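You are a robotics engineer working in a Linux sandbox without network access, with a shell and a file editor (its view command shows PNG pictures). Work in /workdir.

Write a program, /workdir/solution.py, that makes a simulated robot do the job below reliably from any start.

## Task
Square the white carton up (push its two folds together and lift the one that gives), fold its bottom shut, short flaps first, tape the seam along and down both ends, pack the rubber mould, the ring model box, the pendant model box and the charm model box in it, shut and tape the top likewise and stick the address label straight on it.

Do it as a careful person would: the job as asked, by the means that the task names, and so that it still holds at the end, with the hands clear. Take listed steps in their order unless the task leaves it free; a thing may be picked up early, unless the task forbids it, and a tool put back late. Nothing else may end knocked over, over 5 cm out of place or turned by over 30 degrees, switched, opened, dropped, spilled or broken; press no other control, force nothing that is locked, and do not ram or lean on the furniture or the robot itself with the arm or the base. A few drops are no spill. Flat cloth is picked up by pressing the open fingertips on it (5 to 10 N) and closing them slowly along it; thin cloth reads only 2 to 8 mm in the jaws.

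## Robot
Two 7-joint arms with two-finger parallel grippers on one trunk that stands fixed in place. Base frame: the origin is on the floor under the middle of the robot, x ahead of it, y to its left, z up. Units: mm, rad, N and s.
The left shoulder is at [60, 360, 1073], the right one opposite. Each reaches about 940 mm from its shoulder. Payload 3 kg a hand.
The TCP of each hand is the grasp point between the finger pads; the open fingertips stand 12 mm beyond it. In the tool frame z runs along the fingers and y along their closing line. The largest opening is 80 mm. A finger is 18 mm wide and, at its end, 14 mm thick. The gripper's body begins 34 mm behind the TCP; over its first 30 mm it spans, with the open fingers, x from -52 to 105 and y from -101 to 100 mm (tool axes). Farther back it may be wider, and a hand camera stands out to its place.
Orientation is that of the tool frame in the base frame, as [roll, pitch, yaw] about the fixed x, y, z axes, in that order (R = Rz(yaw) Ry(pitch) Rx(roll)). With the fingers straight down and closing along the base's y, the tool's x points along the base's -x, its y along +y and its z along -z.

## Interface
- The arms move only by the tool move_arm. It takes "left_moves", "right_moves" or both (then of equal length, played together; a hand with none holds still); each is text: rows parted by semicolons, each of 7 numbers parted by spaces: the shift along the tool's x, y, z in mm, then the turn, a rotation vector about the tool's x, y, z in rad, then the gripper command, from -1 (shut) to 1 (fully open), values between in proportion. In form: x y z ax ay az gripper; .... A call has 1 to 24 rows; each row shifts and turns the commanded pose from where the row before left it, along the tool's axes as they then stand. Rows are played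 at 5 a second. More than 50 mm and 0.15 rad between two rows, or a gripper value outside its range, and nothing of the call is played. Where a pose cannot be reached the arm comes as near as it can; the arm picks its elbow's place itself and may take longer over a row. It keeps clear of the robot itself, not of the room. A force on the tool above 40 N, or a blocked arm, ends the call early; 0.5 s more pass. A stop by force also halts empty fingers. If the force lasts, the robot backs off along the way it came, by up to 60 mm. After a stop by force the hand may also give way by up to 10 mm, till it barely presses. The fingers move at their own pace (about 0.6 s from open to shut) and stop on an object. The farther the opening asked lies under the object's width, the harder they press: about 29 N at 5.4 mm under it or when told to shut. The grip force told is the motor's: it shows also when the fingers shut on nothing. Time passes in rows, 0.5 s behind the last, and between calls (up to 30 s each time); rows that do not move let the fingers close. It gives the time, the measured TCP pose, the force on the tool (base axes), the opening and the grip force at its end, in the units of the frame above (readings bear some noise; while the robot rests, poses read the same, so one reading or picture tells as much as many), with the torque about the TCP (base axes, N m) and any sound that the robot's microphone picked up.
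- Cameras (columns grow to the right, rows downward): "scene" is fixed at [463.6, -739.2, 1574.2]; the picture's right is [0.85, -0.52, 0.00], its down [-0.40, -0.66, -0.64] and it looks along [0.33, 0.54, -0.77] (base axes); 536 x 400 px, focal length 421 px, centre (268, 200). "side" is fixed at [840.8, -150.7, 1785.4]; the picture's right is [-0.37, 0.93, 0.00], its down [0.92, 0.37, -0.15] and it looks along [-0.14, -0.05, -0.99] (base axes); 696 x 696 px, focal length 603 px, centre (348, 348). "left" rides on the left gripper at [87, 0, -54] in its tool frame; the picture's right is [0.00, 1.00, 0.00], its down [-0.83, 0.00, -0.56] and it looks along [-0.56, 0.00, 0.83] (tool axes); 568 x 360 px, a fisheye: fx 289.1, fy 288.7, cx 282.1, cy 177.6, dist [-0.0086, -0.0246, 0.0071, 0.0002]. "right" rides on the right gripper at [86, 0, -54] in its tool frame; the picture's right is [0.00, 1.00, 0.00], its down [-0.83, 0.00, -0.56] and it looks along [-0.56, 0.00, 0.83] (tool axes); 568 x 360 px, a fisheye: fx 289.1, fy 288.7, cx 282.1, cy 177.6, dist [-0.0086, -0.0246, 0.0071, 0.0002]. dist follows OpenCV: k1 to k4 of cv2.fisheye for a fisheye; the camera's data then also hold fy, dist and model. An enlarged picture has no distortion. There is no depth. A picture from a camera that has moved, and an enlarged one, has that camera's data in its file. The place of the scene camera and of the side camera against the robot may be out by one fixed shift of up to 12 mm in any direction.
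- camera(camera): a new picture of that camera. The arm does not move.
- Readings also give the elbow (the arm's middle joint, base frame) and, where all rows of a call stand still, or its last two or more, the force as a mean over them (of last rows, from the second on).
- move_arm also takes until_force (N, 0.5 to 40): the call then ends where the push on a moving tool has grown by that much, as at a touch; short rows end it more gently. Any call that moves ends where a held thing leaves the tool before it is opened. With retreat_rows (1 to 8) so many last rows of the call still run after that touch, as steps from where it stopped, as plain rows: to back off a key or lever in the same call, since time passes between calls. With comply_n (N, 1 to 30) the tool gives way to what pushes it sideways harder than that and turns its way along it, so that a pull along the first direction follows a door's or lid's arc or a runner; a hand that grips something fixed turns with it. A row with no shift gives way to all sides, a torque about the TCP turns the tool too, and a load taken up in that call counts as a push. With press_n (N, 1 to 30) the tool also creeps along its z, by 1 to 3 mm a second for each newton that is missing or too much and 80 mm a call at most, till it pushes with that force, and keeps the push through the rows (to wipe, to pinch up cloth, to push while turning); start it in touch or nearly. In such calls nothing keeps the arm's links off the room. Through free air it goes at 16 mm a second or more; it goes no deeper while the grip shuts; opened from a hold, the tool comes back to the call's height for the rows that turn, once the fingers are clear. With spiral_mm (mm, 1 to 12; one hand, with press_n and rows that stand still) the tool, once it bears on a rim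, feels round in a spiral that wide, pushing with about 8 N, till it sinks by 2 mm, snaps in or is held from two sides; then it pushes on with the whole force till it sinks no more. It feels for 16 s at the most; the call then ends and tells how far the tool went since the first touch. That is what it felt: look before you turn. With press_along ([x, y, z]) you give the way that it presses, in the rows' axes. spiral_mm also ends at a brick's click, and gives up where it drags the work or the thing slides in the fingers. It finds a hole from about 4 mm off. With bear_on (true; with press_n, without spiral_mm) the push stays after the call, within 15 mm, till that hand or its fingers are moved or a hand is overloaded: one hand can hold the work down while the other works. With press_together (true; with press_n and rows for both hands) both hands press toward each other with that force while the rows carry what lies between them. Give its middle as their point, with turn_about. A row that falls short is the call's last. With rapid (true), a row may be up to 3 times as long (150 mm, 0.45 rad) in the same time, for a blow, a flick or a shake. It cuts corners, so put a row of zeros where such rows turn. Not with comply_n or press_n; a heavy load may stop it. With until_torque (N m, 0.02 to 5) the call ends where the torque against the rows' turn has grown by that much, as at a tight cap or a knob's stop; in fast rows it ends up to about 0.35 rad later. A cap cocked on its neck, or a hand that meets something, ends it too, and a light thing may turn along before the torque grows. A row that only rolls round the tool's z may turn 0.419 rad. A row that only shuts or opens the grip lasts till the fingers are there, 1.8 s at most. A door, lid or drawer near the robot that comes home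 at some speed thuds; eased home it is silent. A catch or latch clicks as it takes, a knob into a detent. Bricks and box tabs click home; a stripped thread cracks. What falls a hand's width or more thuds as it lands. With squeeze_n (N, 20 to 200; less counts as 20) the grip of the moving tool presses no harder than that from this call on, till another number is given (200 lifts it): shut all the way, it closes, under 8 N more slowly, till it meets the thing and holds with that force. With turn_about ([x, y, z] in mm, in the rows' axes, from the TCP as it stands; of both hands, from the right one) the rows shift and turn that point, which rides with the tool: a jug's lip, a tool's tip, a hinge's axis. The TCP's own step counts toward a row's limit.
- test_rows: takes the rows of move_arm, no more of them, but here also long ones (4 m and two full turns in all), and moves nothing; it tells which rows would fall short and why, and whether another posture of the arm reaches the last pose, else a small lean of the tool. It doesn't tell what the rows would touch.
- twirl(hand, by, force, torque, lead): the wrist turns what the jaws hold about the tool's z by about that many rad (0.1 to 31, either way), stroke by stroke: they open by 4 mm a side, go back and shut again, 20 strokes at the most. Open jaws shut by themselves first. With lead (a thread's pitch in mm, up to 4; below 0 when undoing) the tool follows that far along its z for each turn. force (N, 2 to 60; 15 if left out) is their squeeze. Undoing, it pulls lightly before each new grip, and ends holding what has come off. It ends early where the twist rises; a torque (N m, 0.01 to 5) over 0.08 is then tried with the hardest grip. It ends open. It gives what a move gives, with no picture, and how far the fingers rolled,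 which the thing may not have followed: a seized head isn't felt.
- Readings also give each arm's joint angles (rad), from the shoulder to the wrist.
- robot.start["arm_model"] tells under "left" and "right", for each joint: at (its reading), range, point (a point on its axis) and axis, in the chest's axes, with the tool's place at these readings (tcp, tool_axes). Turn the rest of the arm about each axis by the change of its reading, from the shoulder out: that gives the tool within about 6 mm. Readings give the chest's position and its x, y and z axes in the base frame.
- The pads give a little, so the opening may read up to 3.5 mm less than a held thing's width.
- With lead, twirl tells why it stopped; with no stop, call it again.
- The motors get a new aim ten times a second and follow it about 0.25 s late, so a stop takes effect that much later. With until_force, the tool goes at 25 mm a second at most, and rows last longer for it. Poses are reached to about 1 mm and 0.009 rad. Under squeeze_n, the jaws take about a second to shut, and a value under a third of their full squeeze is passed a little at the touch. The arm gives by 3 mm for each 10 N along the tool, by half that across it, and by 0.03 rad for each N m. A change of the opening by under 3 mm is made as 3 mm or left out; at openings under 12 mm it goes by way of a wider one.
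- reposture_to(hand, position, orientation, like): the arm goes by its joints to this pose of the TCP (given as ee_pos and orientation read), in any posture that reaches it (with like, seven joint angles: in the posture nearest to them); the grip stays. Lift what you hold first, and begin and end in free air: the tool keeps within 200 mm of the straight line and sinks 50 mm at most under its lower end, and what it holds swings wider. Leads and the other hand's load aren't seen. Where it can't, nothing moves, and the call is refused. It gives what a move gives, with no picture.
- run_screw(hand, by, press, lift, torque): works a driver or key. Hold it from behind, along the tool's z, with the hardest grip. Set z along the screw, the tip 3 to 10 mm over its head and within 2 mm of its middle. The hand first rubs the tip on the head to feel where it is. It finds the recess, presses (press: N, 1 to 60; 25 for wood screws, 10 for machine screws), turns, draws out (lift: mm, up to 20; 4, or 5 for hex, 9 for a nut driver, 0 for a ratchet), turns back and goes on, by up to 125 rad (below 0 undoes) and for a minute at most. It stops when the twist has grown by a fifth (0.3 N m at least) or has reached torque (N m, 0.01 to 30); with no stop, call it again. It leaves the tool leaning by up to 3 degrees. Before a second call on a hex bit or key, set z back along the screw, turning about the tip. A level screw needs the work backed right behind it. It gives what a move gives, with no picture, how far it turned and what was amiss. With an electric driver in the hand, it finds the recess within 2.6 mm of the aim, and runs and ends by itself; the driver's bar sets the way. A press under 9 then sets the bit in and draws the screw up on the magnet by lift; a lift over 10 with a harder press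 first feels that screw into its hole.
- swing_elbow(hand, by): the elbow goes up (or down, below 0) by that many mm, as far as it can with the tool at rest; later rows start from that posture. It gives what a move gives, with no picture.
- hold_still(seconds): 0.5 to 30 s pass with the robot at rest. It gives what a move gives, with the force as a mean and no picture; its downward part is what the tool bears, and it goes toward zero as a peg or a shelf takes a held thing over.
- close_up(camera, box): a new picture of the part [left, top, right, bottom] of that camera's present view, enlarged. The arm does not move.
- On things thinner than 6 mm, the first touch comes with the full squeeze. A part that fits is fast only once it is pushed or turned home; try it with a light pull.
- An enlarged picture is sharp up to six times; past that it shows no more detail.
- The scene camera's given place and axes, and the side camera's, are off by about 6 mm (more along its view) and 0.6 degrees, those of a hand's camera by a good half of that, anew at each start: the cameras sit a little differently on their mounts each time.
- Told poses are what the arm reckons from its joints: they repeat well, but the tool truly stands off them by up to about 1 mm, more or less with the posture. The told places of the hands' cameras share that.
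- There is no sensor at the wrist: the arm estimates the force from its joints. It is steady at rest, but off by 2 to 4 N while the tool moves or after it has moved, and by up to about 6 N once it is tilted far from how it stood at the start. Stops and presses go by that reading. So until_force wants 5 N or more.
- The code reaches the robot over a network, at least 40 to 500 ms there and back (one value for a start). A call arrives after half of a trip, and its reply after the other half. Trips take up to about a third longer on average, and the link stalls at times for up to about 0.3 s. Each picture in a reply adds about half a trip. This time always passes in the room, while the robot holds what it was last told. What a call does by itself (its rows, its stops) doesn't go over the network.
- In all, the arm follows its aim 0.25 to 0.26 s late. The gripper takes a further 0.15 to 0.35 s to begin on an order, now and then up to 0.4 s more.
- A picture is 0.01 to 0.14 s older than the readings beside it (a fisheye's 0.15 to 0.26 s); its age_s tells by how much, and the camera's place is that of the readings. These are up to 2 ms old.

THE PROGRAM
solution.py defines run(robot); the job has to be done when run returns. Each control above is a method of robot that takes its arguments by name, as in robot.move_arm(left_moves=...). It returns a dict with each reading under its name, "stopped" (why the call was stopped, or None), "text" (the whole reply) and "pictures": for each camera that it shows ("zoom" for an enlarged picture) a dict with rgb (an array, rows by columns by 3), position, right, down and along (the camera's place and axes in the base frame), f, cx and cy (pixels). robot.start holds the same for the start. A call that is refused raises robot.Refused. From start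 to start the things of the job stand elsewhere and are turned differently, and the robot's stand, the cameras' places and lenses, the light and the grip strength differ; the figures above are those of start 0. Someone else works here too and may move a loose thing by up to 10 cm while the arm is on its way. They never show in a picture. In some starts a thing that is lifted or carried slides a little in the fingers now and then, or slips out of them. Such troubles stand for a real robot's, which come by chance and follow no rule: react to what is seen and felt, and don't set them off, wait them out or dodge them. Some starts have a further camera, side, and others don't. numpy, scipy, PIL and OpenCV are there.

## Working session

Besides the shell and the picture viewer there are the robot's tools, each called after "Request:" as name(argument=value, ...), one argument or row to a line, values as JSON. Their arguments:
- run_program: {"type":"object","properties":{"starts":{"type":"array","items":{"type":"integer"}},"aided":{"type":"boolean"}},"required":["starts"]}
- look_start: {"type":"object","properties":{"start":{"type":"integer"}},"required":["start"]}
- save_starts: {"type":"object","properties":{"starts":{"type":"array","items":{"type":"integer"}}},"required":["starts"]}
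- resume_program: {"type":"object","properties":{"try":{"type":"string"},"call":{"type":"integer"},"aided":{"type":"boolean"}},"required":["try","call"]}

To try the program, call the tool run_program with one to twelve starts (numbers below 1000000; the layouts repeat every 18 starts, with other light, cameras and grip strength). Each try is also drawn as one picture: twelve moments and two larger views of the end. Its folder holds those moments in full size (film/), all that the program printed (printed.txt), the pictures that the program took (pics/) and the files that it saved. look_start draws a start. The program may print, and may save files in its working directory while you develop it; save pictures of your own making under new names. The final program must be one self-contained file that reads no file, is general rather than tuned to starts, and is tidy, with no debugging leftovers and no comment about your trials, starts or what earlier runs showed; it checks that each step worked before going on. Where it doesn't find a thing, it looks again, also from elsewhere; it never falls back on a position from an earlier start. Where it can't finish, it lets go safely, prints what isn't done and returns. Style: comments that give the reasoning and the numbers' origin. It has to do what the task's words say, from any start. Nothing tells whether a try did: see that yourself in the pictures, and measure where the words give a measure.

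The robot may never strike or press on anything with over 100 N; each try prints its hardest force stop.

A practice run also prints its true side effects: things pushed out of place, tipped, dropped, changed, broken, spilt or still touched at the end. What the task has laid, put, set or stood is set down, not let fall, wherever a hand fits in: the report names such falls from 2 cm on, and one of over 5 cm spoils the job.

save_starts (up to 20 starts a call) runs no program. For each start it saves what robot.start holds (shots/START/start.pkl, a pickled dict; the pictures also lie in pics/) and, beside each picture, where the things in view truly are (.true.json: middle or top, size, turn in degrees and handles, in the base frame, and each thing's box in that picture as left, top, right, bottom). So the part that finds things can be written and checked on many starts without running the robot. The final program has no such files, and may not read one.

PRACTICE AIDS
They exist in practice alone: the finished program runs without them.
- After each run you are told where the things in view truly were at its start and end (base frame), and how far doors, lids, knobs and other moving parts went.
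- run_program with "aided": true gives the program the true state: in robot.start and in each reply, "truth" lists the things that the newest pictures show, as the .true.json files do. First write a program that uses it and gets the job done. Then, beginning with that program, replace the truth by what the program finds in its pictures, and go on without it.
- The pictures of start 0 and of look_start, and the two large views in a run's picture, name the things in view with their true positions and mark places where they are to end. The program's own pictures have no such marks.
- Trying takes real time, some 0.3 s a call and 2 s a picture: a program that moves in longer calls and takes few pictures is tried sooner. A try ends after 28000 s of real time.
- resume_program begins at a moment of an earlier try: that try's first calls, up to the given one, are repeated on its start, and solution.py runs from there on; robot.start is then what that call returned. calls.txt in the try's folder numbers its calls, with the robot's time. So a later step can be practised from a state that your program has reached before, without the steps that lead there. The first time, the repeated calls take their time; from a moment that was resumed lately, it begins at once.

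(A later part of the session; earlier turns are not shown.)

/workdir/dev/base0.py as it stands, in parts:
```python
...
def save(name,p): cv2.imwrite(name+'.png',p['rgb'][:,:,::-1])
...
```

View /workdir/tmp/m.png

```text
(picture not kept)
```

```bash
cd /workdir && cat src/f_sites.py; cat dev/tidy.py
```

```text
# ---------------------------------------------------------------- choosing where to work

OPEN, SHUT = np.zeros(4), np.full(4, 90.0)
# The two rolls. Their grasps are high enough for the cameras, which reach down by 100 mm.
STANDING_UP = (-X, 90, carton_shape(OPEN, OPEN), vec(-OUTER[0], 52, 10))
TURNING_OVER = (Y, 180, carton_shape(OPEN, SHUT), vec(0, OUTER[1], -10))
HANDLE = GUN_GRIP + vec(228.5, -33, 29)         # the hand on the lying gun
GUN_LOAD = filled(HANDLE.inverse() @ THINGS["gun"].bulk)
LABEL = spot(4, 34, LID)        # beside the seam, as the leaflet shows; laying it draws it back by 4 mm
OFFERED = spot(0, 0, 75)        # the label on its feeder
PEELING_ROOM = boxes((-235, -30, -50, 50, 30, 110))     # before the feeder, where the palm comes low
PEERING = viewpoint(vec(OUTER[0] + 95, -35, LID + 215), 160, 25)    # the right hand looks at the far wall
FIXED = ["leaflet", "feeder", "gun"]


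def sparse(path):
    """A path without the poses that lie close behind another."""
    kept = path[:1]
    for pose in path[1:]:
        if max(pose.gap(kept[-1]) / (30, 0.15)) > 1 or pose is path[-1]:
            kept.append(pose)
    return subdivide([kept], 60, 0.25)[0]


class Work:
    """What the hands do with the carton in one place: paths in its frame, the hardest first.

    yaws and depths are the headings and the span of x worth trying. During the first path
    the other hand is at the poses beside. swept are balls for what moves besides the hands.
    berth is the room that the goods have to leave round it all.
    """

    def __init__(self, yaws, paths, depths=(0, 800), beside=(), swept=(), berth=4, onward=0):
        self.yaws, self.depths, self.beside, self.berth, self.onward = yaws, depths, room_for(beside), berth, onward
        self.paths = [(hand, sparse(path)) for hand, path in paths]
        swept = [carried(*stacked(path), HAND_BALLS) for _, path in self.paths] + list(swept)
        balls = np.vstack([each.reshape(-1, 4) for each in swept])
        self.balls = balls[np.unique(np.round(balls / 20), axis=0, return_index=True)[1]]


def helping_to_tape(onward):
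    hold = holding_long_flaps()
    return hold + [pose + onward * X for pose in hold[-1:] + steadying()]


def sealing(onward):
    gun = sum(taping(onward), [])
    return Work(range(-32, 17, 4),
                [("right", gun), ("left", helping_to_tape(onward)),
                 ("right", creasing(1) + creasing(-1) + holding_short_flaps())]
                + [(hand, sum(folding(hand)[:3], [])) for hand in HANDS],
                (580 - onward, 740 - onward), holding_long_flaps(),
                [carried(*stacked(sparse(gun)), GUN_LOAD)]
                + [filled(carton_shape(OPEN, SHUT) + x * X) for x in range(0, onward + 1, 20)], onward=onward)


def tumbling(carton, axis, angle, shape, _):
    """What a carton sweeps as it is rolled."""
    return [filled(rolled(carton, axis, roll, shape) @ shape) for roll in range(0, angle + 1, 15)]


ERECTING = Work(
    range(-120, -69, 6),
    [(hand, sum(rolling(hand, LYING, *STANDING_UP), [])) for hand in HANDS] + [("left", LYING @ locking())]
    + [(hand, [beside_fold(hand, 0)] + [squaring(hand, a) for a in OPENING]) for hand in HANDS],
    swept=tumbling(LYING, *STANDING_UP))
SEALING = [sealing(onward) for onward in (0, 40, 80, 140, 200)]
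FLIPPING = Work(
    range(-36, 25, 6),
    [(hand, sum(rolling(hand, spot(0, 0, 0), *TURNING_OVER), [])) for hand in HANDS] + [("right", [PEERING])],
    swept=tumbling(spot(0, 0, 0), *TURNING_OVER))
FILLING = Work(range(-48, -11, 6), [("right", packing(side, 0)) for side in (-1, 1)], berth=70)
ADDRESSING = Work(
    range(-96, 1, 12),
    [("right", LABEL @ dabbing(40, 30)), ("left", LABEL @ sum(labelling(), [])),
     ("right", LABEL @ (dabbing(48) + dabbing(-48))), ("right", [PEERING])], beside=LABEL @ labelling()[1])


class Planner:
    """Chooses places for the carton that leave the arms ease and the other things alone."""

    def __init__(self, rig, eyes):
        self.rig, self.eyes = rig, eyes

    def gaps(self, poses, balls, names):
        """For balls carried to each of several upright poses, the gap to each of some things."""
        gaps, (p, R) = [np.full(len(poses), 1e3)], stacked(poses)
        room = dict(self.rig.room, peeling=self.eyes.places["feeder"] @ PEELING_ROOM)
        for shape in [room[name] for name in names if name in room]:
            low = (poses[0] @ balls[:, :3])[:, 2] - balls[:, 3] < shape[..., 2].max() + 25
            gaps.append(np.concatenate([clearance(carried(p[i:i + 50], R[i:i + 50], balls[low]), shape)
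                                        for i in range(0, len(p), 50)]))
        return np.array(gaps)

    def footing(self, poses):
        """How far the middle two thirds of the carton's outline keep from the bench's edge."""
        return carried(*stacked(poses), filled(brick(170, 100, 1)))[..., 0].min(1) - self.eyes.front

    def ease(self, sites, shape, work, ease, least):
        """Cuts a guess of the ease at some sites down to that of the arms; 0 where it is under least."""
        for k, (hand, path) in enumerate(work.paths):
            hopeful = np.flatnonzero(ease > least)
            if len(hopeful):
                ease[hopeful] = np.minimum(ease[hopeful], self.rig.arms[hand].postures(
                    [sites[i] @ path for i in hopeful], self.rig.obstacles("carton", *GOODS), 24,
                    work=path[0].inverse() @ [*shape, *(() if k else work.beside)])[1])
        return np.where(ease > least, ease, 0)

    def site(self, start, shape, works, stuck):
        """The best of some ways to do a piece of work, and the best pose for it.

        25 mm of room count as much as 0.25 of ease; more is no use. Each of the goods in the
        way would have to be moved first, and so would the carton; that counts against a site.
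        """
        best, score = None, -np.inf
        for work in works:
            sites = [start] + [spot(x, y, start.p[2], yaw) for y in range(-460, 41, 20) for yaw in work.yaws
                               for x in np.arange(max(self.eyes.front + 70, work.depths[0]), work.depths[1], 15)]
            balls = np.vstack([filled(shape), work.balls])
            room = np.vstack([self.gaps(sites, balls, FIXED), self.gaps(sites, balls, stuck) - work.berth,
                              self.gaps(sites, filled(shape), ["peeling"] if work is ADDRESSING else []),
                              self.footing(sites) - 10]).min(0).clip(None, 25) / 100
            cost = 0.04 * (self.gaps(sites, balls, GOODS) < work.berth).sum(0) + np.array(
                [0.04 * (site is not start) + start.gap(site) @ (1e-4, 1e-2) for site in sites])
            order = np.argsort(cost - room)
            for batch in np.array_split(order, len(order) // 100 + 1):
                least = np.maximum(score + 0.01 + cost[batch], 0)
                ease = self.ease([sites[i] for i in batch], shape, work, room[batch], least)
                if ease.any():
                    i = np.where(ease > 0, ease - cost[batch], -np.inf).argmax()
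                    best, score = (work, sites[batch[i]]), ease[i] - cost[batch[i]]
        if not best:
            raise Trouble("the bench has no place with room and reach for the next step")
        return best

    def slide(self, start, goal, shape, stuck):
        """A way for the carton over the bench, straight or by way of one other pose."""
        balls, ways = filled(shape), []
        spread = np.linspace(0, 1, 80)[:, None] * np.random.default_rng(0).normal(size=(80, 3))
        for x, y, yaw in spread * (80, 80, 30):
            way = subdivide([[start, start.toward(goal, 0.5) @ spot(x, y, 0, yaw), goal]], 25, 0.14)[0]
            room = self.gaps(way[1:], balls, FIXED + stuck).min()
            hit = (self.gaps(way[1:], balls, GOODS).min(1) < 4).sum()
            ways.append((min(room, self.footing(way).min(), 15) - 8 * hit - 0.2 * len(way), way))
        return max(ways, key=lambda each: each[0])[1]


"""rebuilds Eyes from the pictures of a tidy run: e=tidy('108_start113'); p=e.pic(1044)"""
import json
exec(open('/workdir/dev/off.py').read())
def tidy(run):
    robot=Fake(); rig=Rig(robot); e=Eyes(rig)
    def campose(d): return Pose(vec(*d['position']),Rotation.from_matrix(np.column_stack([d[k] for k in('right','down','along')])).as_matrix())
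    M={h:rig.pose(h).inverse()@campose(START['pictures'][h]) for h in HANDS}
    rig.other_arm=lambda h:np.zeros((1,0,4))
    def pic(n,o=80):
        f=glob.glob('/workdir/runs/%s/pics/%03d_*.png'%(run,n))[0]; h=f.split('_')[-1][:-4]; d=json.load(open(f[:-3]+'json')); d['rgb']=cv2.imread(f)[:,:,::-1].copy()
        P=campose(d)@M[h].inverse(); rig.reading=dict(START,**{h+'_ee_pos':P.p,h+'_orientation':Rotation.from_matrix(P.R).as_euler('xyz'),h+'_opening':o})
        robot.camera=lambda camera:{'pictures':{h:d}}; return e.shoot(h)
    N=sorted({int(f.split('/')[-1].split('_')[0]) for f in glob.glob('/workdir/runs/%s/pics/*.png'%run)})[1:9]
    e.look_round=lambda h:[pic(n) for n in (N[:4] if h=='left' else N[4:])]
    rig.park=rig.shift=lambda *a,**k:0; rig.travel=lambda h,*p:p[0]; rig.touch=lambda *a:Pose(vec(0,0,752.5))
    e.survey(); e.pic=pic; return e
```

Request:
run_program(
  starts=[122,123,124,125,126,127,128,129],
)

```text
start 122: the program ran to its end; ended at 1673 s after 910 calls; force stops 0; side effects: none; picture: runs/111_start122/film.png
truly, at the start (base frame, mm): white carton middle [534.0, -145.0, 742.0], turned -23.0 degrees; rubber mould middle [559.0, 93.0, 750.0], turned 115.0 degrees; white carton inside top [518.0, -184.0, 818.0], turned -23.0 degrees; ring model box middle [446.0, 104.0, 758.0], turned 145.0 degrees; pendant model box middle [629.0, 267.0, 755.0], turned -126.0 degrees; charm model box middle [509.0, 232.0, 755.0], turned 178.0 degrees; address label middle [728.0, 74.0, 815.0], turned -103.0 degrees; white carton left bottom flap middle [474.0, -209.0, 748.0], turned to 0.0 degrees (shut 90.0, open 0.0); white carton front bottom flap middle [500.0, -225.0, 742.0], turned to 0.0 degrees (shut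 90.0, open 0.0); white carton left wall middle [507.0, -133.0, 748.0], turned to 2.0 degrees (shut 90.0, open 0.0); white carton back bottom flap middle [638.0, -284.0, 751.0], turned to 0.0 degrees (shut 90.0, open 0.0); white carton back wall middle [672.0, -205.0, 751.0], turned to 178.0 degrees (shut 90.0, open 0.0); white carton right bottom flap middle [667.0, -292.0, 744.0], turned to -0.0 degrees (shut 90.0, open 0.0); white carton left top flap middle [539.0, -58.0, 748.0], turned to 0.0 degrees (shut 90.0, open 0.0); white carton front top flap middle [568.0, -66.0, 742.0], turned to 0.0 degrees (shut 90.0, open 0.0); white carton back top flap middle [706.0, -125.0, 751.0], turned to 0.0 degrees (shut 90.0, open 0.0)
truly, at the end (base frame, mm): white carton middle [591.0, -183.0, 790.0], turned 144.0 degrees; rubber mould middle [659.0, -85.0, 754.0], turned -36.0 degrees; white carton inside top [636.0, -120.0, 748.0], turned 144.0 degrees; ring model box middle [606.0, -153.0, 762.0], turned -35.0 degrees; charm model box middle [610.0, -151.0, 795.0], turned 54.0 degrees; address label middle [652.0, -91.0, 840.0], turned -126.0 degrees
truly, parts that move: white carton left bottom flap turns from 90 (shut) to 0 (open) degrees: 0 at the start, 0 to 108.6 on the way, 89.7 at the end; white carton front bottom flap turns from 90 (shut) to 0 (open) degrees: 0 at the start, -1.5 to 90.3 on the way, 90 at the end; white carton left wall turns from 90 (shut) to 0 (open) degrees: 2 at the start, 2 to 99.1 on the way, 89 at the end; white carton back bottom flap turns from 90 (shut) to 0 (open) degrees: 0 at the start, -1.5 to 90.3 on the way, 90 at the end; white carton back wall turns from 90 (shut) to 0 (open) degrees: 178 at the start, 80.9 to 178 on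 the way, 91 at the end; white carton right bottom flap turns from 90 (shut) to 0 (open) degrees: -0 at the start, -0 to 107.4 on the way, 89.7 at the end; white carton left top flap turns from 90 (shut) to 0 (open) degrees: 0 at the start, 0 to 106.3 on the way, 89.9 at the end; white carton front top flap turns from 90 (shut) to 0 (open) degrees: 0 at the start, -1.5 to 90.3 on the way, 90.2 at the end
Done.

start 123: the program ran to its end; ended at 1798 s after 1062 calls; force stops 0; side effects: none; picture: runs/111_start123/film.png
truly, at the start (base frame, mm): white carton middle [738.0, -282.0, 742.0], turned -111.0 degrees; rubber mould middle [702.0, -53.0, 750.0], turned -41.0 degrees; white carton inside top [699.0, -267.0, 818.0], turned -111.0 degrees; ring model box middle [623.0, 54.0, 758.0], turned 133.0 degrees; pendant model box middle [736.0, 78.0, 755.0], turned 118.0 degrees; charm model box middle [681.0, 209.0, 755.0], turned -141.0 degrees; address label middle [856.0, 33.0, 815.0], turned -87.0 degrees; white carton front bottom flap middle [658.0, -251.0, 742.0], turned to 0.0 degrees (shut 90.0, open 0.0); white carton left bottom flap middle [672.0, -225.0, 748.0], turned to 0.0 degrees (shut 90.0, open 0.0); white carton back bottom flap middle [604.0, -391.0, 751.0], turned to 0.0 degrees (shut 90.0, open 0.0); white carton right bottom flap middle [597.0, -421.0, 744.0], turned to -0.0 degrees (shut 90.0, open 0.0); white carton left wall middle [749.0, -254.0, 748.0], turned to 2.0 degrees (shut 90.0, open 0.0); white carton back wall middle [685.0, -422.0, 751.0], turned to 178.0 degrees (shut 90.0, open 0.0); white carton left top flap middle [826.0, -283.0, 748.0], turned to 0.0 degrees (shut 90.0, open 0.0); white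 carton front top flap middle [819.0, -313.0, 742.0], turned to 0.0 degrees (shut 90.0, open 0.0); white carton back top flap middle [765.0, -453.0, 751.0], turned to 0.0 degrees (shut 90.0, open 0.0)
truly, at the end (base frame, mm): white carton middle [640.0, -237.0, 790.0], turned 121.0 degrees; rubber mould middle [742.0, -178.0, 754.0], turned 120.0 degrees; white carton inside top [706.0, -198.0, 748.0], turned 121.0 degrees; ring model box middle [666.0, -218.0, 762.0], turned -149.0 degrees; pendant model box middle [737.0, -180.0, 779.0], turned 30.0 degrees; charm model box middle [672.0, -217.0, 795.0], turned 30.0 degrees; address label middle [739.0, -183.0, 840.0], turned -149.0 degrees
truly, parts that move: white carton front bottom flap turns from 90 (shut) to 0 (open) degrees: 0 at the start, -1.4 to 90.3 on the way, 89.9 at the end; white carton left bottom flap turns from 90 (shut) to 0 (open) degrees: 0 at the start, 0 to 108.3 on the way, 89.7 at the end; white carton back bottom flap turns from 90 (shut) to 0 (open) degrees: 0 at the start, -1.5 to 90.3 on the way, 89.9 at the end; white carton right bottom flap turns from 90 (shut) to 0 (open) degrees: -0 at the start, -0 to 106.7 on the way, 89.7 at the end; white carton left wall turns from 90 (shut) to 0 (open) degrees: 2 at the start, 2 to 99.1 on the way, 89 at the end; white carton back wall turns from 90 (shut) to 0 (open) degrees: 178 at the start, 80.9 to 178 on the way, 91 at the end; white carton left top flap turns from 90 (shut) to 0 (open) degrees: 0 at the start, -0.5 to 107.2 on the way, 89.9 at the end; white carton front top flap turns from 90 (shut) to 0 (open) degrees: 0 at the start, -1.5 to 90.3 on the way, 90.2 at the end
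Trouble: stopped (left hand): the held thing left the tool; the commanded pose is now the measured one
Trouble: stopped in row 6 (left hand): the held thing left the tool; the commanded pose is now the measured one
Done.

start 124: the program ran to its end; ended at 2065 s after 1038 calls; force stops 0; side effects: none; picture: runs/111_start124/film.png
truly, at the start (base frame, mm): white carton middle [653.0, -147.0, 742.0], turned -98.0 degrees; rubber mould middle [626.0, 67.0, 750.0], turned -31.0 degrees; white carton inside top [611.0, -141.0, 818.0], turned -98.0 degrees; ring model box middle [531.0, 50.0, 758.0], turned -2.0 degrees; pendant model box middle [579.0, 242.0, 755.0], turned 57.0 degrees; charm model box middle [487.0, 177.0, 755.0], turned 126.0 degrees; address label middle [744.0, 157.0, 815.0], turned -95.0 degrees; white carton back bottom flap middle [546.0, -284.0, 751.0], turned to 0.0 degrees (shut 90.0, open 0.0); white carton back wall middle [632.0, -296.0, 751.0], turned to 178.0 degrees (shut 90.0, open 0.0); white carton front bottom flap middle [568.0, -135.0, 742.0], turned to 0.0 degrees (shut 90.0, open 0.0); white carton left bottom flap middle [576.0, -106.0, 748.0], turned to 0.0 degrees (shut 90.0, open 0.0); white carton back top flap middle [717.0, -308.0, 751.0], turned to 0.0 degrees (shut 90.0, open 0.0); white carton left wall middle [657.0, -118.0, 748.0], turned to 2.0 degrees (shut 90.0, open 0.0); white carton front top flap middle [739.0, -160.0, 742.0], turned to 0.0 degrees (shut 90.0, open 0.0); white carton left top flap middle [739.0, -129.0, 748.0], turned to 0.0 degrees (shut 90.0, open 0.0); label feeder middle [770.0, 155.0, 777.0], turned -95.0 degrees
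truly, at the end (base frame, mm): white carton middle [610.0, -297.0, 790.0], turned -180.0 degrees; rubber mould middle [609.0, -178.0, 754.0], turned -180.0 degrees; white carton inside top [610.0, -220.0, 748.0], turned -180.0 degrees; ring model box middle [607.0, -265.0, 762.0], turned -90.0 degrees; pendant model box middle [610.0, -186.0, 779.0], turned -90.0 degrees; charm model box middle [608.0, -261.0, 795.0], turned -90.0 degrees; address label middle [608.0, -187.0, 840.0], turned -89.0 degrees
truly, parts that move: white carton back bottom flap turns from 90 (shut) to 0 (open) degrees: 0 at the start, -1.5 to 90.3 on the way, 90 at the end; white carton back wall turns from 90 (shut) to 0 (open) degrees: 178 at the start, 81.1 to 178 on the way, 91.1 at the end; white carton front bottom flap turns from 90 (shut) to 0 (open) degrees: 0 at the start, -1.7 to 90.3 on the way, 90 at the end; white carton left bottom flap turns from 90 (shut) to 0 (open) degrees: 0 at the start, 0 to 106.1 on the way, 89.7 at the end; white carton back top flap turns from 90 (shut) to 0 (open) degrees: 0 at the start, -0.9 to 90.3 on the way, 90.2 at the end; white carton left wall turns from 90 (shut) to 0 (open) degrees: 2 at the start, 2 to 98.9 on the way, 88.9 at the end; white carton front top flap turns from 90 (shut) to 0 (open) degrees: 0 at the start, -1.4 to 90.3 on the way, 90.2 at the end; white carton left top flap turns from 90 (shut) to 0 (open) degrees: 0 at the start, 0 to 108.9 on the way, 89.9 at the end
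Trouble: stopped in row 6 (left hand): the held thing left the tool; the commanded pose is now the measured one
Trouble: the carton is not as expected
Done.

start 125: the program ran to its end; ended at 1484 s after 859 calls; force stops 0; side effects: none; picture: runs/111_start125/film.png
truly, at the start (base frame, mm): white carton middle [654.0, -116.0, 742.0], turned -85.0 degrees; rubber mould middle [621.0, 177.0, 750.0], turned -73.0 degrees; white carton inside top [612.0, -120.0, 818.0], turned -85.0 degrees; ring model box middle [472.0, 141.0, 758.0], turned -6.0 degrees; pendant model box middle [503.0, 363.0, 755.0], turned 83.0 degrees; charm model box middle [641.0, 387.0, 755.0], turned 125.0 degrees; address label middle [775.0, 150.0, 815.0], turned -86.0 degrees; white carton back bottom flap middle [582.0, -273.0, 751.0], turned to 0.0 degrees (shut 90.0, open 0.0); white carton back wall middle [668.0, -265.0, 751.0], turned to 178.0 degrees (shut 90.0, open 0.0); white carton right bottom flap middle [589.0, -303.0, 744.0], turned to -0.0 degrees (shut 90.0, open 0.0); white carton right wall middle [671.0, -295.0, 744.0], turned to 2.0 degrees (shut 90.0, open 0.0); white carton front bottom flap middle [568.0, -124.0, 742.0], turned to 0.0 degrees (shut 90.0, open 0.0); white carton back top flap middle [754.0, -257.0, 751.0], turned to 0.0 degrees (shut 90.0, open 0.0); white carton left bottom flap middle [569.0, -94.0, 748.0], turned to 0.0 degrees (shut 90.0, open 0.0); white carton right top flap middle [753.0, -287.0, 744.0], turned to -0.0 degrees (shut 90.0, open 0.0); white carton left wall middle [651.0, -86.0, 748.0], turned to 2.0 degrees (shut 90.0, open 0.0)
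truly, at the end (base frame, mm): white carton middle [592.0, -232.0, 790.0], turned 157.0 degrees; rubber mould middle [637.0, -123.0, 754.0], turned -22.0 degrees; white carton inside top [622.0, -162.0, 748.0], turned 157.0 degrees; ring model box middle [605.0, -199.0, 762.0], turned 159.0 degrees; pendant model box middle [634.0, -131.0, 779.0], turned -112.0 degrees; charm model box middle [608.0, -193.0, 795.0], turned 68.0 degrees; address label middle [643.0, -130.0, 840.0], turned -113.0 degrees
truly, parts that move: white carton back bottom flap turns from 90 (shut) to 0 (open) degrees: 0 at the start, -1.5 to 90.3 on the way, 90 at the end; white carton back wall turns from 90 (shut) to 0 (open) degrees: 178 at the start, 81.4 to 178 on the way, 91 at the end; white carton right bottom flap turns from 90 (shut) to 0 (open) degrees: -0 at the start, -0 to 106.3 on the way, 89.7 at the end; white carton right wall turns from 90 (shut) to 0 (open) degrees: 2 at the start, 2 to 98.6 on the way, 89 at the end; white carton front bottom flap turns from 90 (shut) to 0 (open) degrees: 0 at the start, -1.6 to 90.3 on the way, 90 at the end; white carton back top flap turns from 90 (shut) to 0 (open) degrees: 0 at the start, -1.5 to 90.3 on the way, 90.2 at the end; white carton left bottom flap turns from 90 (shut) to 0 (open) degrees: 0 at the start, 0 to 109 on the way, 89.7 at the end; white carton right top flap turns from 90 (shut) to 0 (open) degrees: -0 at the start, -0.5 to 107.2 on the way, 89.9 at the end
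Done.

start 126: the program ran to its end; ended at 1846 s after 1055 calls; force stops 0; side effects: none; picture: runs/111_start126/film.png
truly, at the start (base frame, mm): white carton middle [691.0, -287.0, 742.0], turned -70.0 degrees; rubber mould middle [670.0, 6.0, 750.0], turned 47.0 degrees; white carton inside top [652.0, -302.0, 818.0], turned -70.0 degrees; ring model box middle [591.0, -114.0, 758.0], turned 56.0 degrees; pendant model box middle [572.0, 30.0, 755.0], turned -119.0 degrees; charm model box middle [727.0, 161.0, 755.0], turned -25.0 degrees; address label middle [805.0, -32.0, 815.0], turned -98.0 degrees; white carton left bottom flap middle [604.0, -287.0, 748.0], turned to 0.0 degrees (shut 90.0, open 0.0); white carton front bottom flap middle [610.0, -317.0, 742.0], turned to 0.0 degrees (shut 90.0, open 0.0); white carton left wall middle [681.0, -259.0, 748.0], turned to 2.0 degrees (shut 90.0, open 0.0); white carton back bottom flap middle [662.0, -458.0, 751.0], turned to 0.0 degrees (shut 90.0, open 0.0); white carton back wall middle [743.0, -428.0, 751.0], turned to 178.0 degrees (shut 90.0, open 0.0); white carton left top flap middle [758.0, -230.0, 748.0], turned to 0.0 degrees (shut 90.0, open 0.0); white carton front top flap middle [772.0, -257.0, 742.0], turned to 0.0 degrees (shut 90.0, open 0.0); white carton back top flap middle [824.0, -398.0, 751.0], turned to 0.0 degrees (shut 90.0, open 0.0)
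truly, at the end (base frame, mm): white carton middle [597.0, -273.0, 790.0], turned 156.0 degrees; ring model box middle [606.0, -240.0, 762.0], turned -114.0 degrees; address label middle [639.0, -168.0, 840.0], turned -114.0 degrees
truly, parts that move: white carton left bottom flap turns from 90 (shut) to 0 (open) degrees: 0 at the start, 0 to 110 on the way, 89.7 at the end; white carton front bottom flap turns from 90 (shut) to 0 (open) degrees: 0 at the start, -1.6 to 90.3 on the way, 90 at the end; white carton left wall turns from 90 (shut) to 0 (open) degrees: 2 at the start, 2 to 98.6 on the way, 89 at the end; white carton back bottom flap turns from 90 (shut) to 0 (open) degrees: 0 at the start, -1.5 to 90.3 on the way, 90 at the end; white carton back wall turns from 90 (shut) to 0 (open) degrees: 178 at the start, 81.4 to 178 on the way, 91 at the end; white carton left top flap turns from 90 (shut) to 0 (open) degrees: 0 at the start, 0 to 106.7 on the way, 89.7 at the end; white carton front top flap turns from 90 (shut) to 0 (open) degrees: 0 at the start, -1.5 to 90.3 on the way, 90 at the end; white carton back top flap turns from 90 (shut) to 0 (open) degrees: 0 at the start, -1.3 to 90.3 on the way, 90 at the end
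Trouble: stopped in row 4 (left hand): the held thing left the tool; the commanded pose is now the measured one
Trouble: stopped in row 5 (right hand): the held thing left the tool; the commanded pose is now the measured one
Done.

start 127: the program ran to its end; ended at 1556 s after 899 calls; force stops 0; side effects: none; picture: runs/111_start127/film.png
truly, at the start (base frame, mm): white carton middle [669.0, -246.0, 742.0], turned -101.0 degrees; rubber mould middle [746.0, 132.0, 750.0], turned 62.0 degrees; white carton inside top [628.0, -238.0, 818.0], turned -101.0 degrees; ring model box middle [506.0, -6.0, 758.0], turned -138.0 degrees; pendant model box middle [529.0, 130.0, 755.0], turned 177.0 degrees; charm model box middle [598.0, -23.0, 755.0], turned 115.0 degrees; address label middle [750.0, 8.0, 815.0], turned -99.0 degrees; white carton front bottom flap middle [585.0, -229.0, 742.0], turned to 0.0 degrees (shut 90.0, open 0.0); white carton left bottom flap middle [594.0, -200.0, 748.0], turned to 0.0 degrees (shut 90.0, open 0.0); white carton back bottom flap middle [556.0, -376.0, 751.0], turned to 0.0 degrees (shut 90.0, open 0.0); white carton right bottom flap middle [554.0, -406.0, 744.0], turned to -0.0 degrees (shut 90.0, open 0.0); white carton left wall middle [675.0, -216.0, 748.0], turned to 2.0 degrees (shut 90.0, open 0.0); white carton back wall middle [641.0, -393.0, 751.0], turned to 178.0 degrees (shut 90.0, open 0.0); white carton right wall middle [635.0, -423.0, 744.0], turned to 2.0 degrees (shut 90.0, open 0.0); white carton left top flap middle [756.0, -232.0, 748.0], turned to 0.0 degrees (shut 90.0, open 0.0); white carton front top flap middle [754.0, -262.0, 742.0], turned to 0.0 degrees (shut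 90.0, open 0.0)
truly, at the end (base frame, mm): white carton middle [609.0, -265.0, 790.0], turned 147.0 degrees; rubber mould middle [671.0, -168.0, 754.0], turned 148.0 degrees; white carton inside top [651.0, -201.0, 748.0], turned 147.0 degrees; ring model box middle [625.0, -232.0, 762.0], turned 58.0 degrees; pendant model box middle [667.0, -171.0, 779.0], turned -122.0 degrees; charm model box middle [630.0, -229.0, 795.0], turned -122.0 degrees; address label middle [667.0, -172.0, 840.0], turned -123.0 degrees
truly, parts that move: white carton front bottom flap turns from 90 (shut) to 0 (open) degrees: 0 at the start, -1.6 to 90.3 on the way, 90 at the end; white carton left bottom flap turns from 90 (shut) to 0 (open) degrees: 0 at the start, 0 to 108 on the way, 89.7 at the end; white carton back bottom flap turns from 90 (shut) to 0 (open) degrees: 0 at the start, -1.5 to 90.3 on the way, 90 at the end; white carton right bottom flap turns from 90 (shut) to 0 (open) degrees: -0 at the start, -0 to 107.1 on the way, 89.7 at the end; white carton left wall turns from 90 (shut) to 0 (open) degrees: 2 at the start, 2 to 99.2 on the way, 89 at the end; white carton back wall turns from 90 (shut) to 0 (open) degrees: 178 at the start, 80.8 to 178 on the way, 91 at the end; white carton right wall turns from 90 (shut) to 0 (open) degrees: 2 at the start, 2 to 99.2 on the way, 89 at the end; white carton left top flap turns from 90 (shut) to 0 (open) degrees: 0 at the start, 0 to 106.8 on the way, 89.8 at the end
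Done.

start 128: the program ran to its end; ended at 1779 s after 900 calls; force stops 0; side effects: none; picture: runs/111_start128/film.png
truly, at the start (base frame, mm): white carton middle [540.0, -135.0, 742.0], turned -65.0 degrees; rubber mould middle [586.0, 121.0, 750.0], turned -176.0 degrees; white carton inside top [502.0, -153.0, 818.0], turned -65.0 degrees; ring model box middle [472.0, 45.0, 758.0], turned -29.0 degrees; pendant model box middle [540.0, 205.0, 755.0], turned 1.0 degrees; charm model box middle [476.0, 132.0, 755.0], turned 164.0 degrees; address label middle [700.0, 172.0, 815.0], turned -83.0 degrees; label feeder middle [726.0, 175.0, 777.0], turned -83.0 degrees; white carton back bottom flap middle [525.0, -307.0, 751.0], turned to 0.0 degrees (shut 90.0, open 0.0); white carton front bottom flap middle [462.0, -172.0, 742.0], turned to 0.0 degrees (shut 90.0, open 0.0); white carton back wall middle [604.0, -271.0, 751.0], turned to 178.0 degrees (shut 90.0, open 0.0); white carton right bottom flap middle [542.0, -333.0, 744.0], turned to -0.0 degrees (shut 90.0, open 0.0); white carton left bottom flap middle [453.0, -143.0, 748.0], turned to 0.0 degrees (shut 90.0, open 0.0); white carton left wall middle [527.0, -108.0, 748.0], turned to 2.0 degrees (shut 90.0, open 0.0); white carton left top flap middle [602.0, -73.0, 748.0], turned to 0.0 degrees (shut 90.0, open 0.0); white carton back top flap middle [682.0, -234.0, 751.0], turned to 0.0 degrees (shut 90.0, open 0.0)
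truly, at the end (base frame, mm): white carton middle [605.0, -273.0, 790.0], turned -179.0 degrees; rubber mould middle [602.0, -147.0, 756.0], turned -90.0 degrees; white carton inside top [603.0, -197.0, 748.0], turned -179.0 degrees; ring model box middle [602.0, -243.0, 762.0], turned -179.0 degrees; pendant model box middle [600.0, -162.0, 781.0], turned 90.0 degrees; charm model box middle [600.0, -238.0, 795.0], turned -89.0 degrees; address label middle [603.0, -163.0, 840.0], turned -89.0 degrees
truly, parts that move: white carton back bottom flap turns from 90 (shut) to 0 (open) degrees: 0 at the start, -1.5 to 90.3 on the way, 90 at the end; white carton front bottom flap turns from 90 (shut) to 0 (open) degrees: 0 at the start, -1.7 to 90.3 on the way, 90 at the end; white carton back wall turns from 90 (shut) to 0 (open) degrees: 178 at the start, 82.8 to 178 on the way, 91 at the end; white carton right bottom flap turns from 90 (shut) to 0 (open) degrees: -0 at the start, -0 to 108.1 on the way, 89.7 at the end; white carton left bottom flap turns from 90 (shut) to 0 (open) degrees: 0 at the start, 0 to 108.1 on the way, 89.7 at the end; white carton left wall turns from 90 (shut) to 0 (open) degrees: 2 at the start, 2 to 97.2 on the way, 89 at the end; white carton left top flap turns from 90 (shut) to 0 (open) degrees: 0 at the start, 0 to 107.1 on the way, 89.9 at the end; white carton back top flap turns from 90 (shut) to 0 (open) degrees: 0 at the start, -1.3 to 90.3 on the way, 90.2 at the end
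Trouble: stopped in row 6 (right hand): the held thing left the tool; the commanded pose is now the measured one
Done.

start 129: the program ran to its end; ended at 2008 s after 1025 calls; force stops 1, the hardest at 40 N; side effects: none; picture: runs/111_start129/film.png
truly, at the start (base frame, mm): white carton middle [519.0, -210.0, 742.0], turned -31.0 degrees; rubber mould middle [535.0, 26.0, 750.0], turned -10.0 degrees; white carton inside top [497.0, -246.0, 818.0], turned -31.0 degrees; ring model box middle [385.0, -1.0, 758.0], turned -112.0 degrees; pendant model box middle [434.0, 122.0, 755.0], turned 21.0 degrees; charm model box middle [566.0, 181.0, 755.0], turned 125.0 degrees; address label middle [640.0, -5.0, 815.0], turned -103.0 degrees; label feeder middle [665.0, -11.0, 777.0], turned -103.0 degrees; white carton left bottom flap middle [450.0, -265.0, 748.0], turned to 0.0 degrees (shut 90.0, open 0.0); white carton front bottom flap middle [474.0, -284.0, 742.0], turned to 0.0 degrees (shut 90.0, open 0.0); white carton left wall middle [493.0, -194.0, 748.0], turned to 2.0 degrees (shut 90.0, open 0.0); white carton back bottom flap middle [602.0, -362.0, 751.0], turned to 0.0 degrees (shut 90.0, open 0.0); white carton left top flap middle [536.0, -124.0, 748.0], turned to 0.0 degrees (shut 90.0, open 0.0); white carton right bottom flap middle [629.0, -374.0, 744.0], turned to -0.0 degrees (shut 90.0, open 0.0); white carton back wall middle [647.0, -288.0, 751.0], turned to 178.0 degrees (shut 90.0, open 0.0); white carton front top flap middle [564.0, -136.0, 742.0], turned to 0.0 degrees (shut 90.0, open 0.0)
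truly, at the end (base frame, mm): white carton middle [603.0, -299.0, 790.0], turned -180.0 degrees; rubber mould middle [601.0, -180.0, 754.0], turned -180.0 degrees; white carton inside top [602.0, -222.0, 748.0], turned -180.0 degrees; ring model box middle [600.0, -266.0, 762.0], turned -90.0 degrees; pendant model box middle [602.0, -185.0, 779.0], turned 90.0 degrees; charm model box middle [600.0, -260.0, 795.0], turned -90.0 degrees; address label middle [601.0, -186.0, 840.0], turned -89.0 degrees
truly, parts that move: white carton left bottom flap turns from 90 (shut) to 0 (open) degrees: 0 at the start, 0 to 110.9 on the way, 89.7 at the end; white carton front bottom flap turns from 90 (shut) to 0 (open) degrees: 0 at the start, -16.8 to 90.3 on the way, 90 at the end; white carton left wall turns from 90 (shut) to 0 (open) degrees: 2 at the start, 2 to 97.7 on the way, 88.9 at the end; white carton back bottom flap turns from 90 (shut) to 0 (open) degrees: 0 at the start, -16.7 to 90.3 on the way, 90 at the end; white carton left top flap turns from 90 (shut) to 0 (open) degrees: 0 at the start, -0.4 to 108.5 on the way, 89.9 at the end; white carton right bottom flap turns from 90 (shut) to 0 (open) degrees: -0 at the start, -0 to 109.1 on the way, 89.7 at the end; white carton back wall turns from 90 (shut) to 0 (open) degrees: 178 at the start, 82.3 to 178 on the way, 91.1 at the end; white carton front top flap turns from 90 (shut) to 0 (open) degrees: 0 at the start, -2 to 90.3 on the way, 90.2 at the end
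Done.
```

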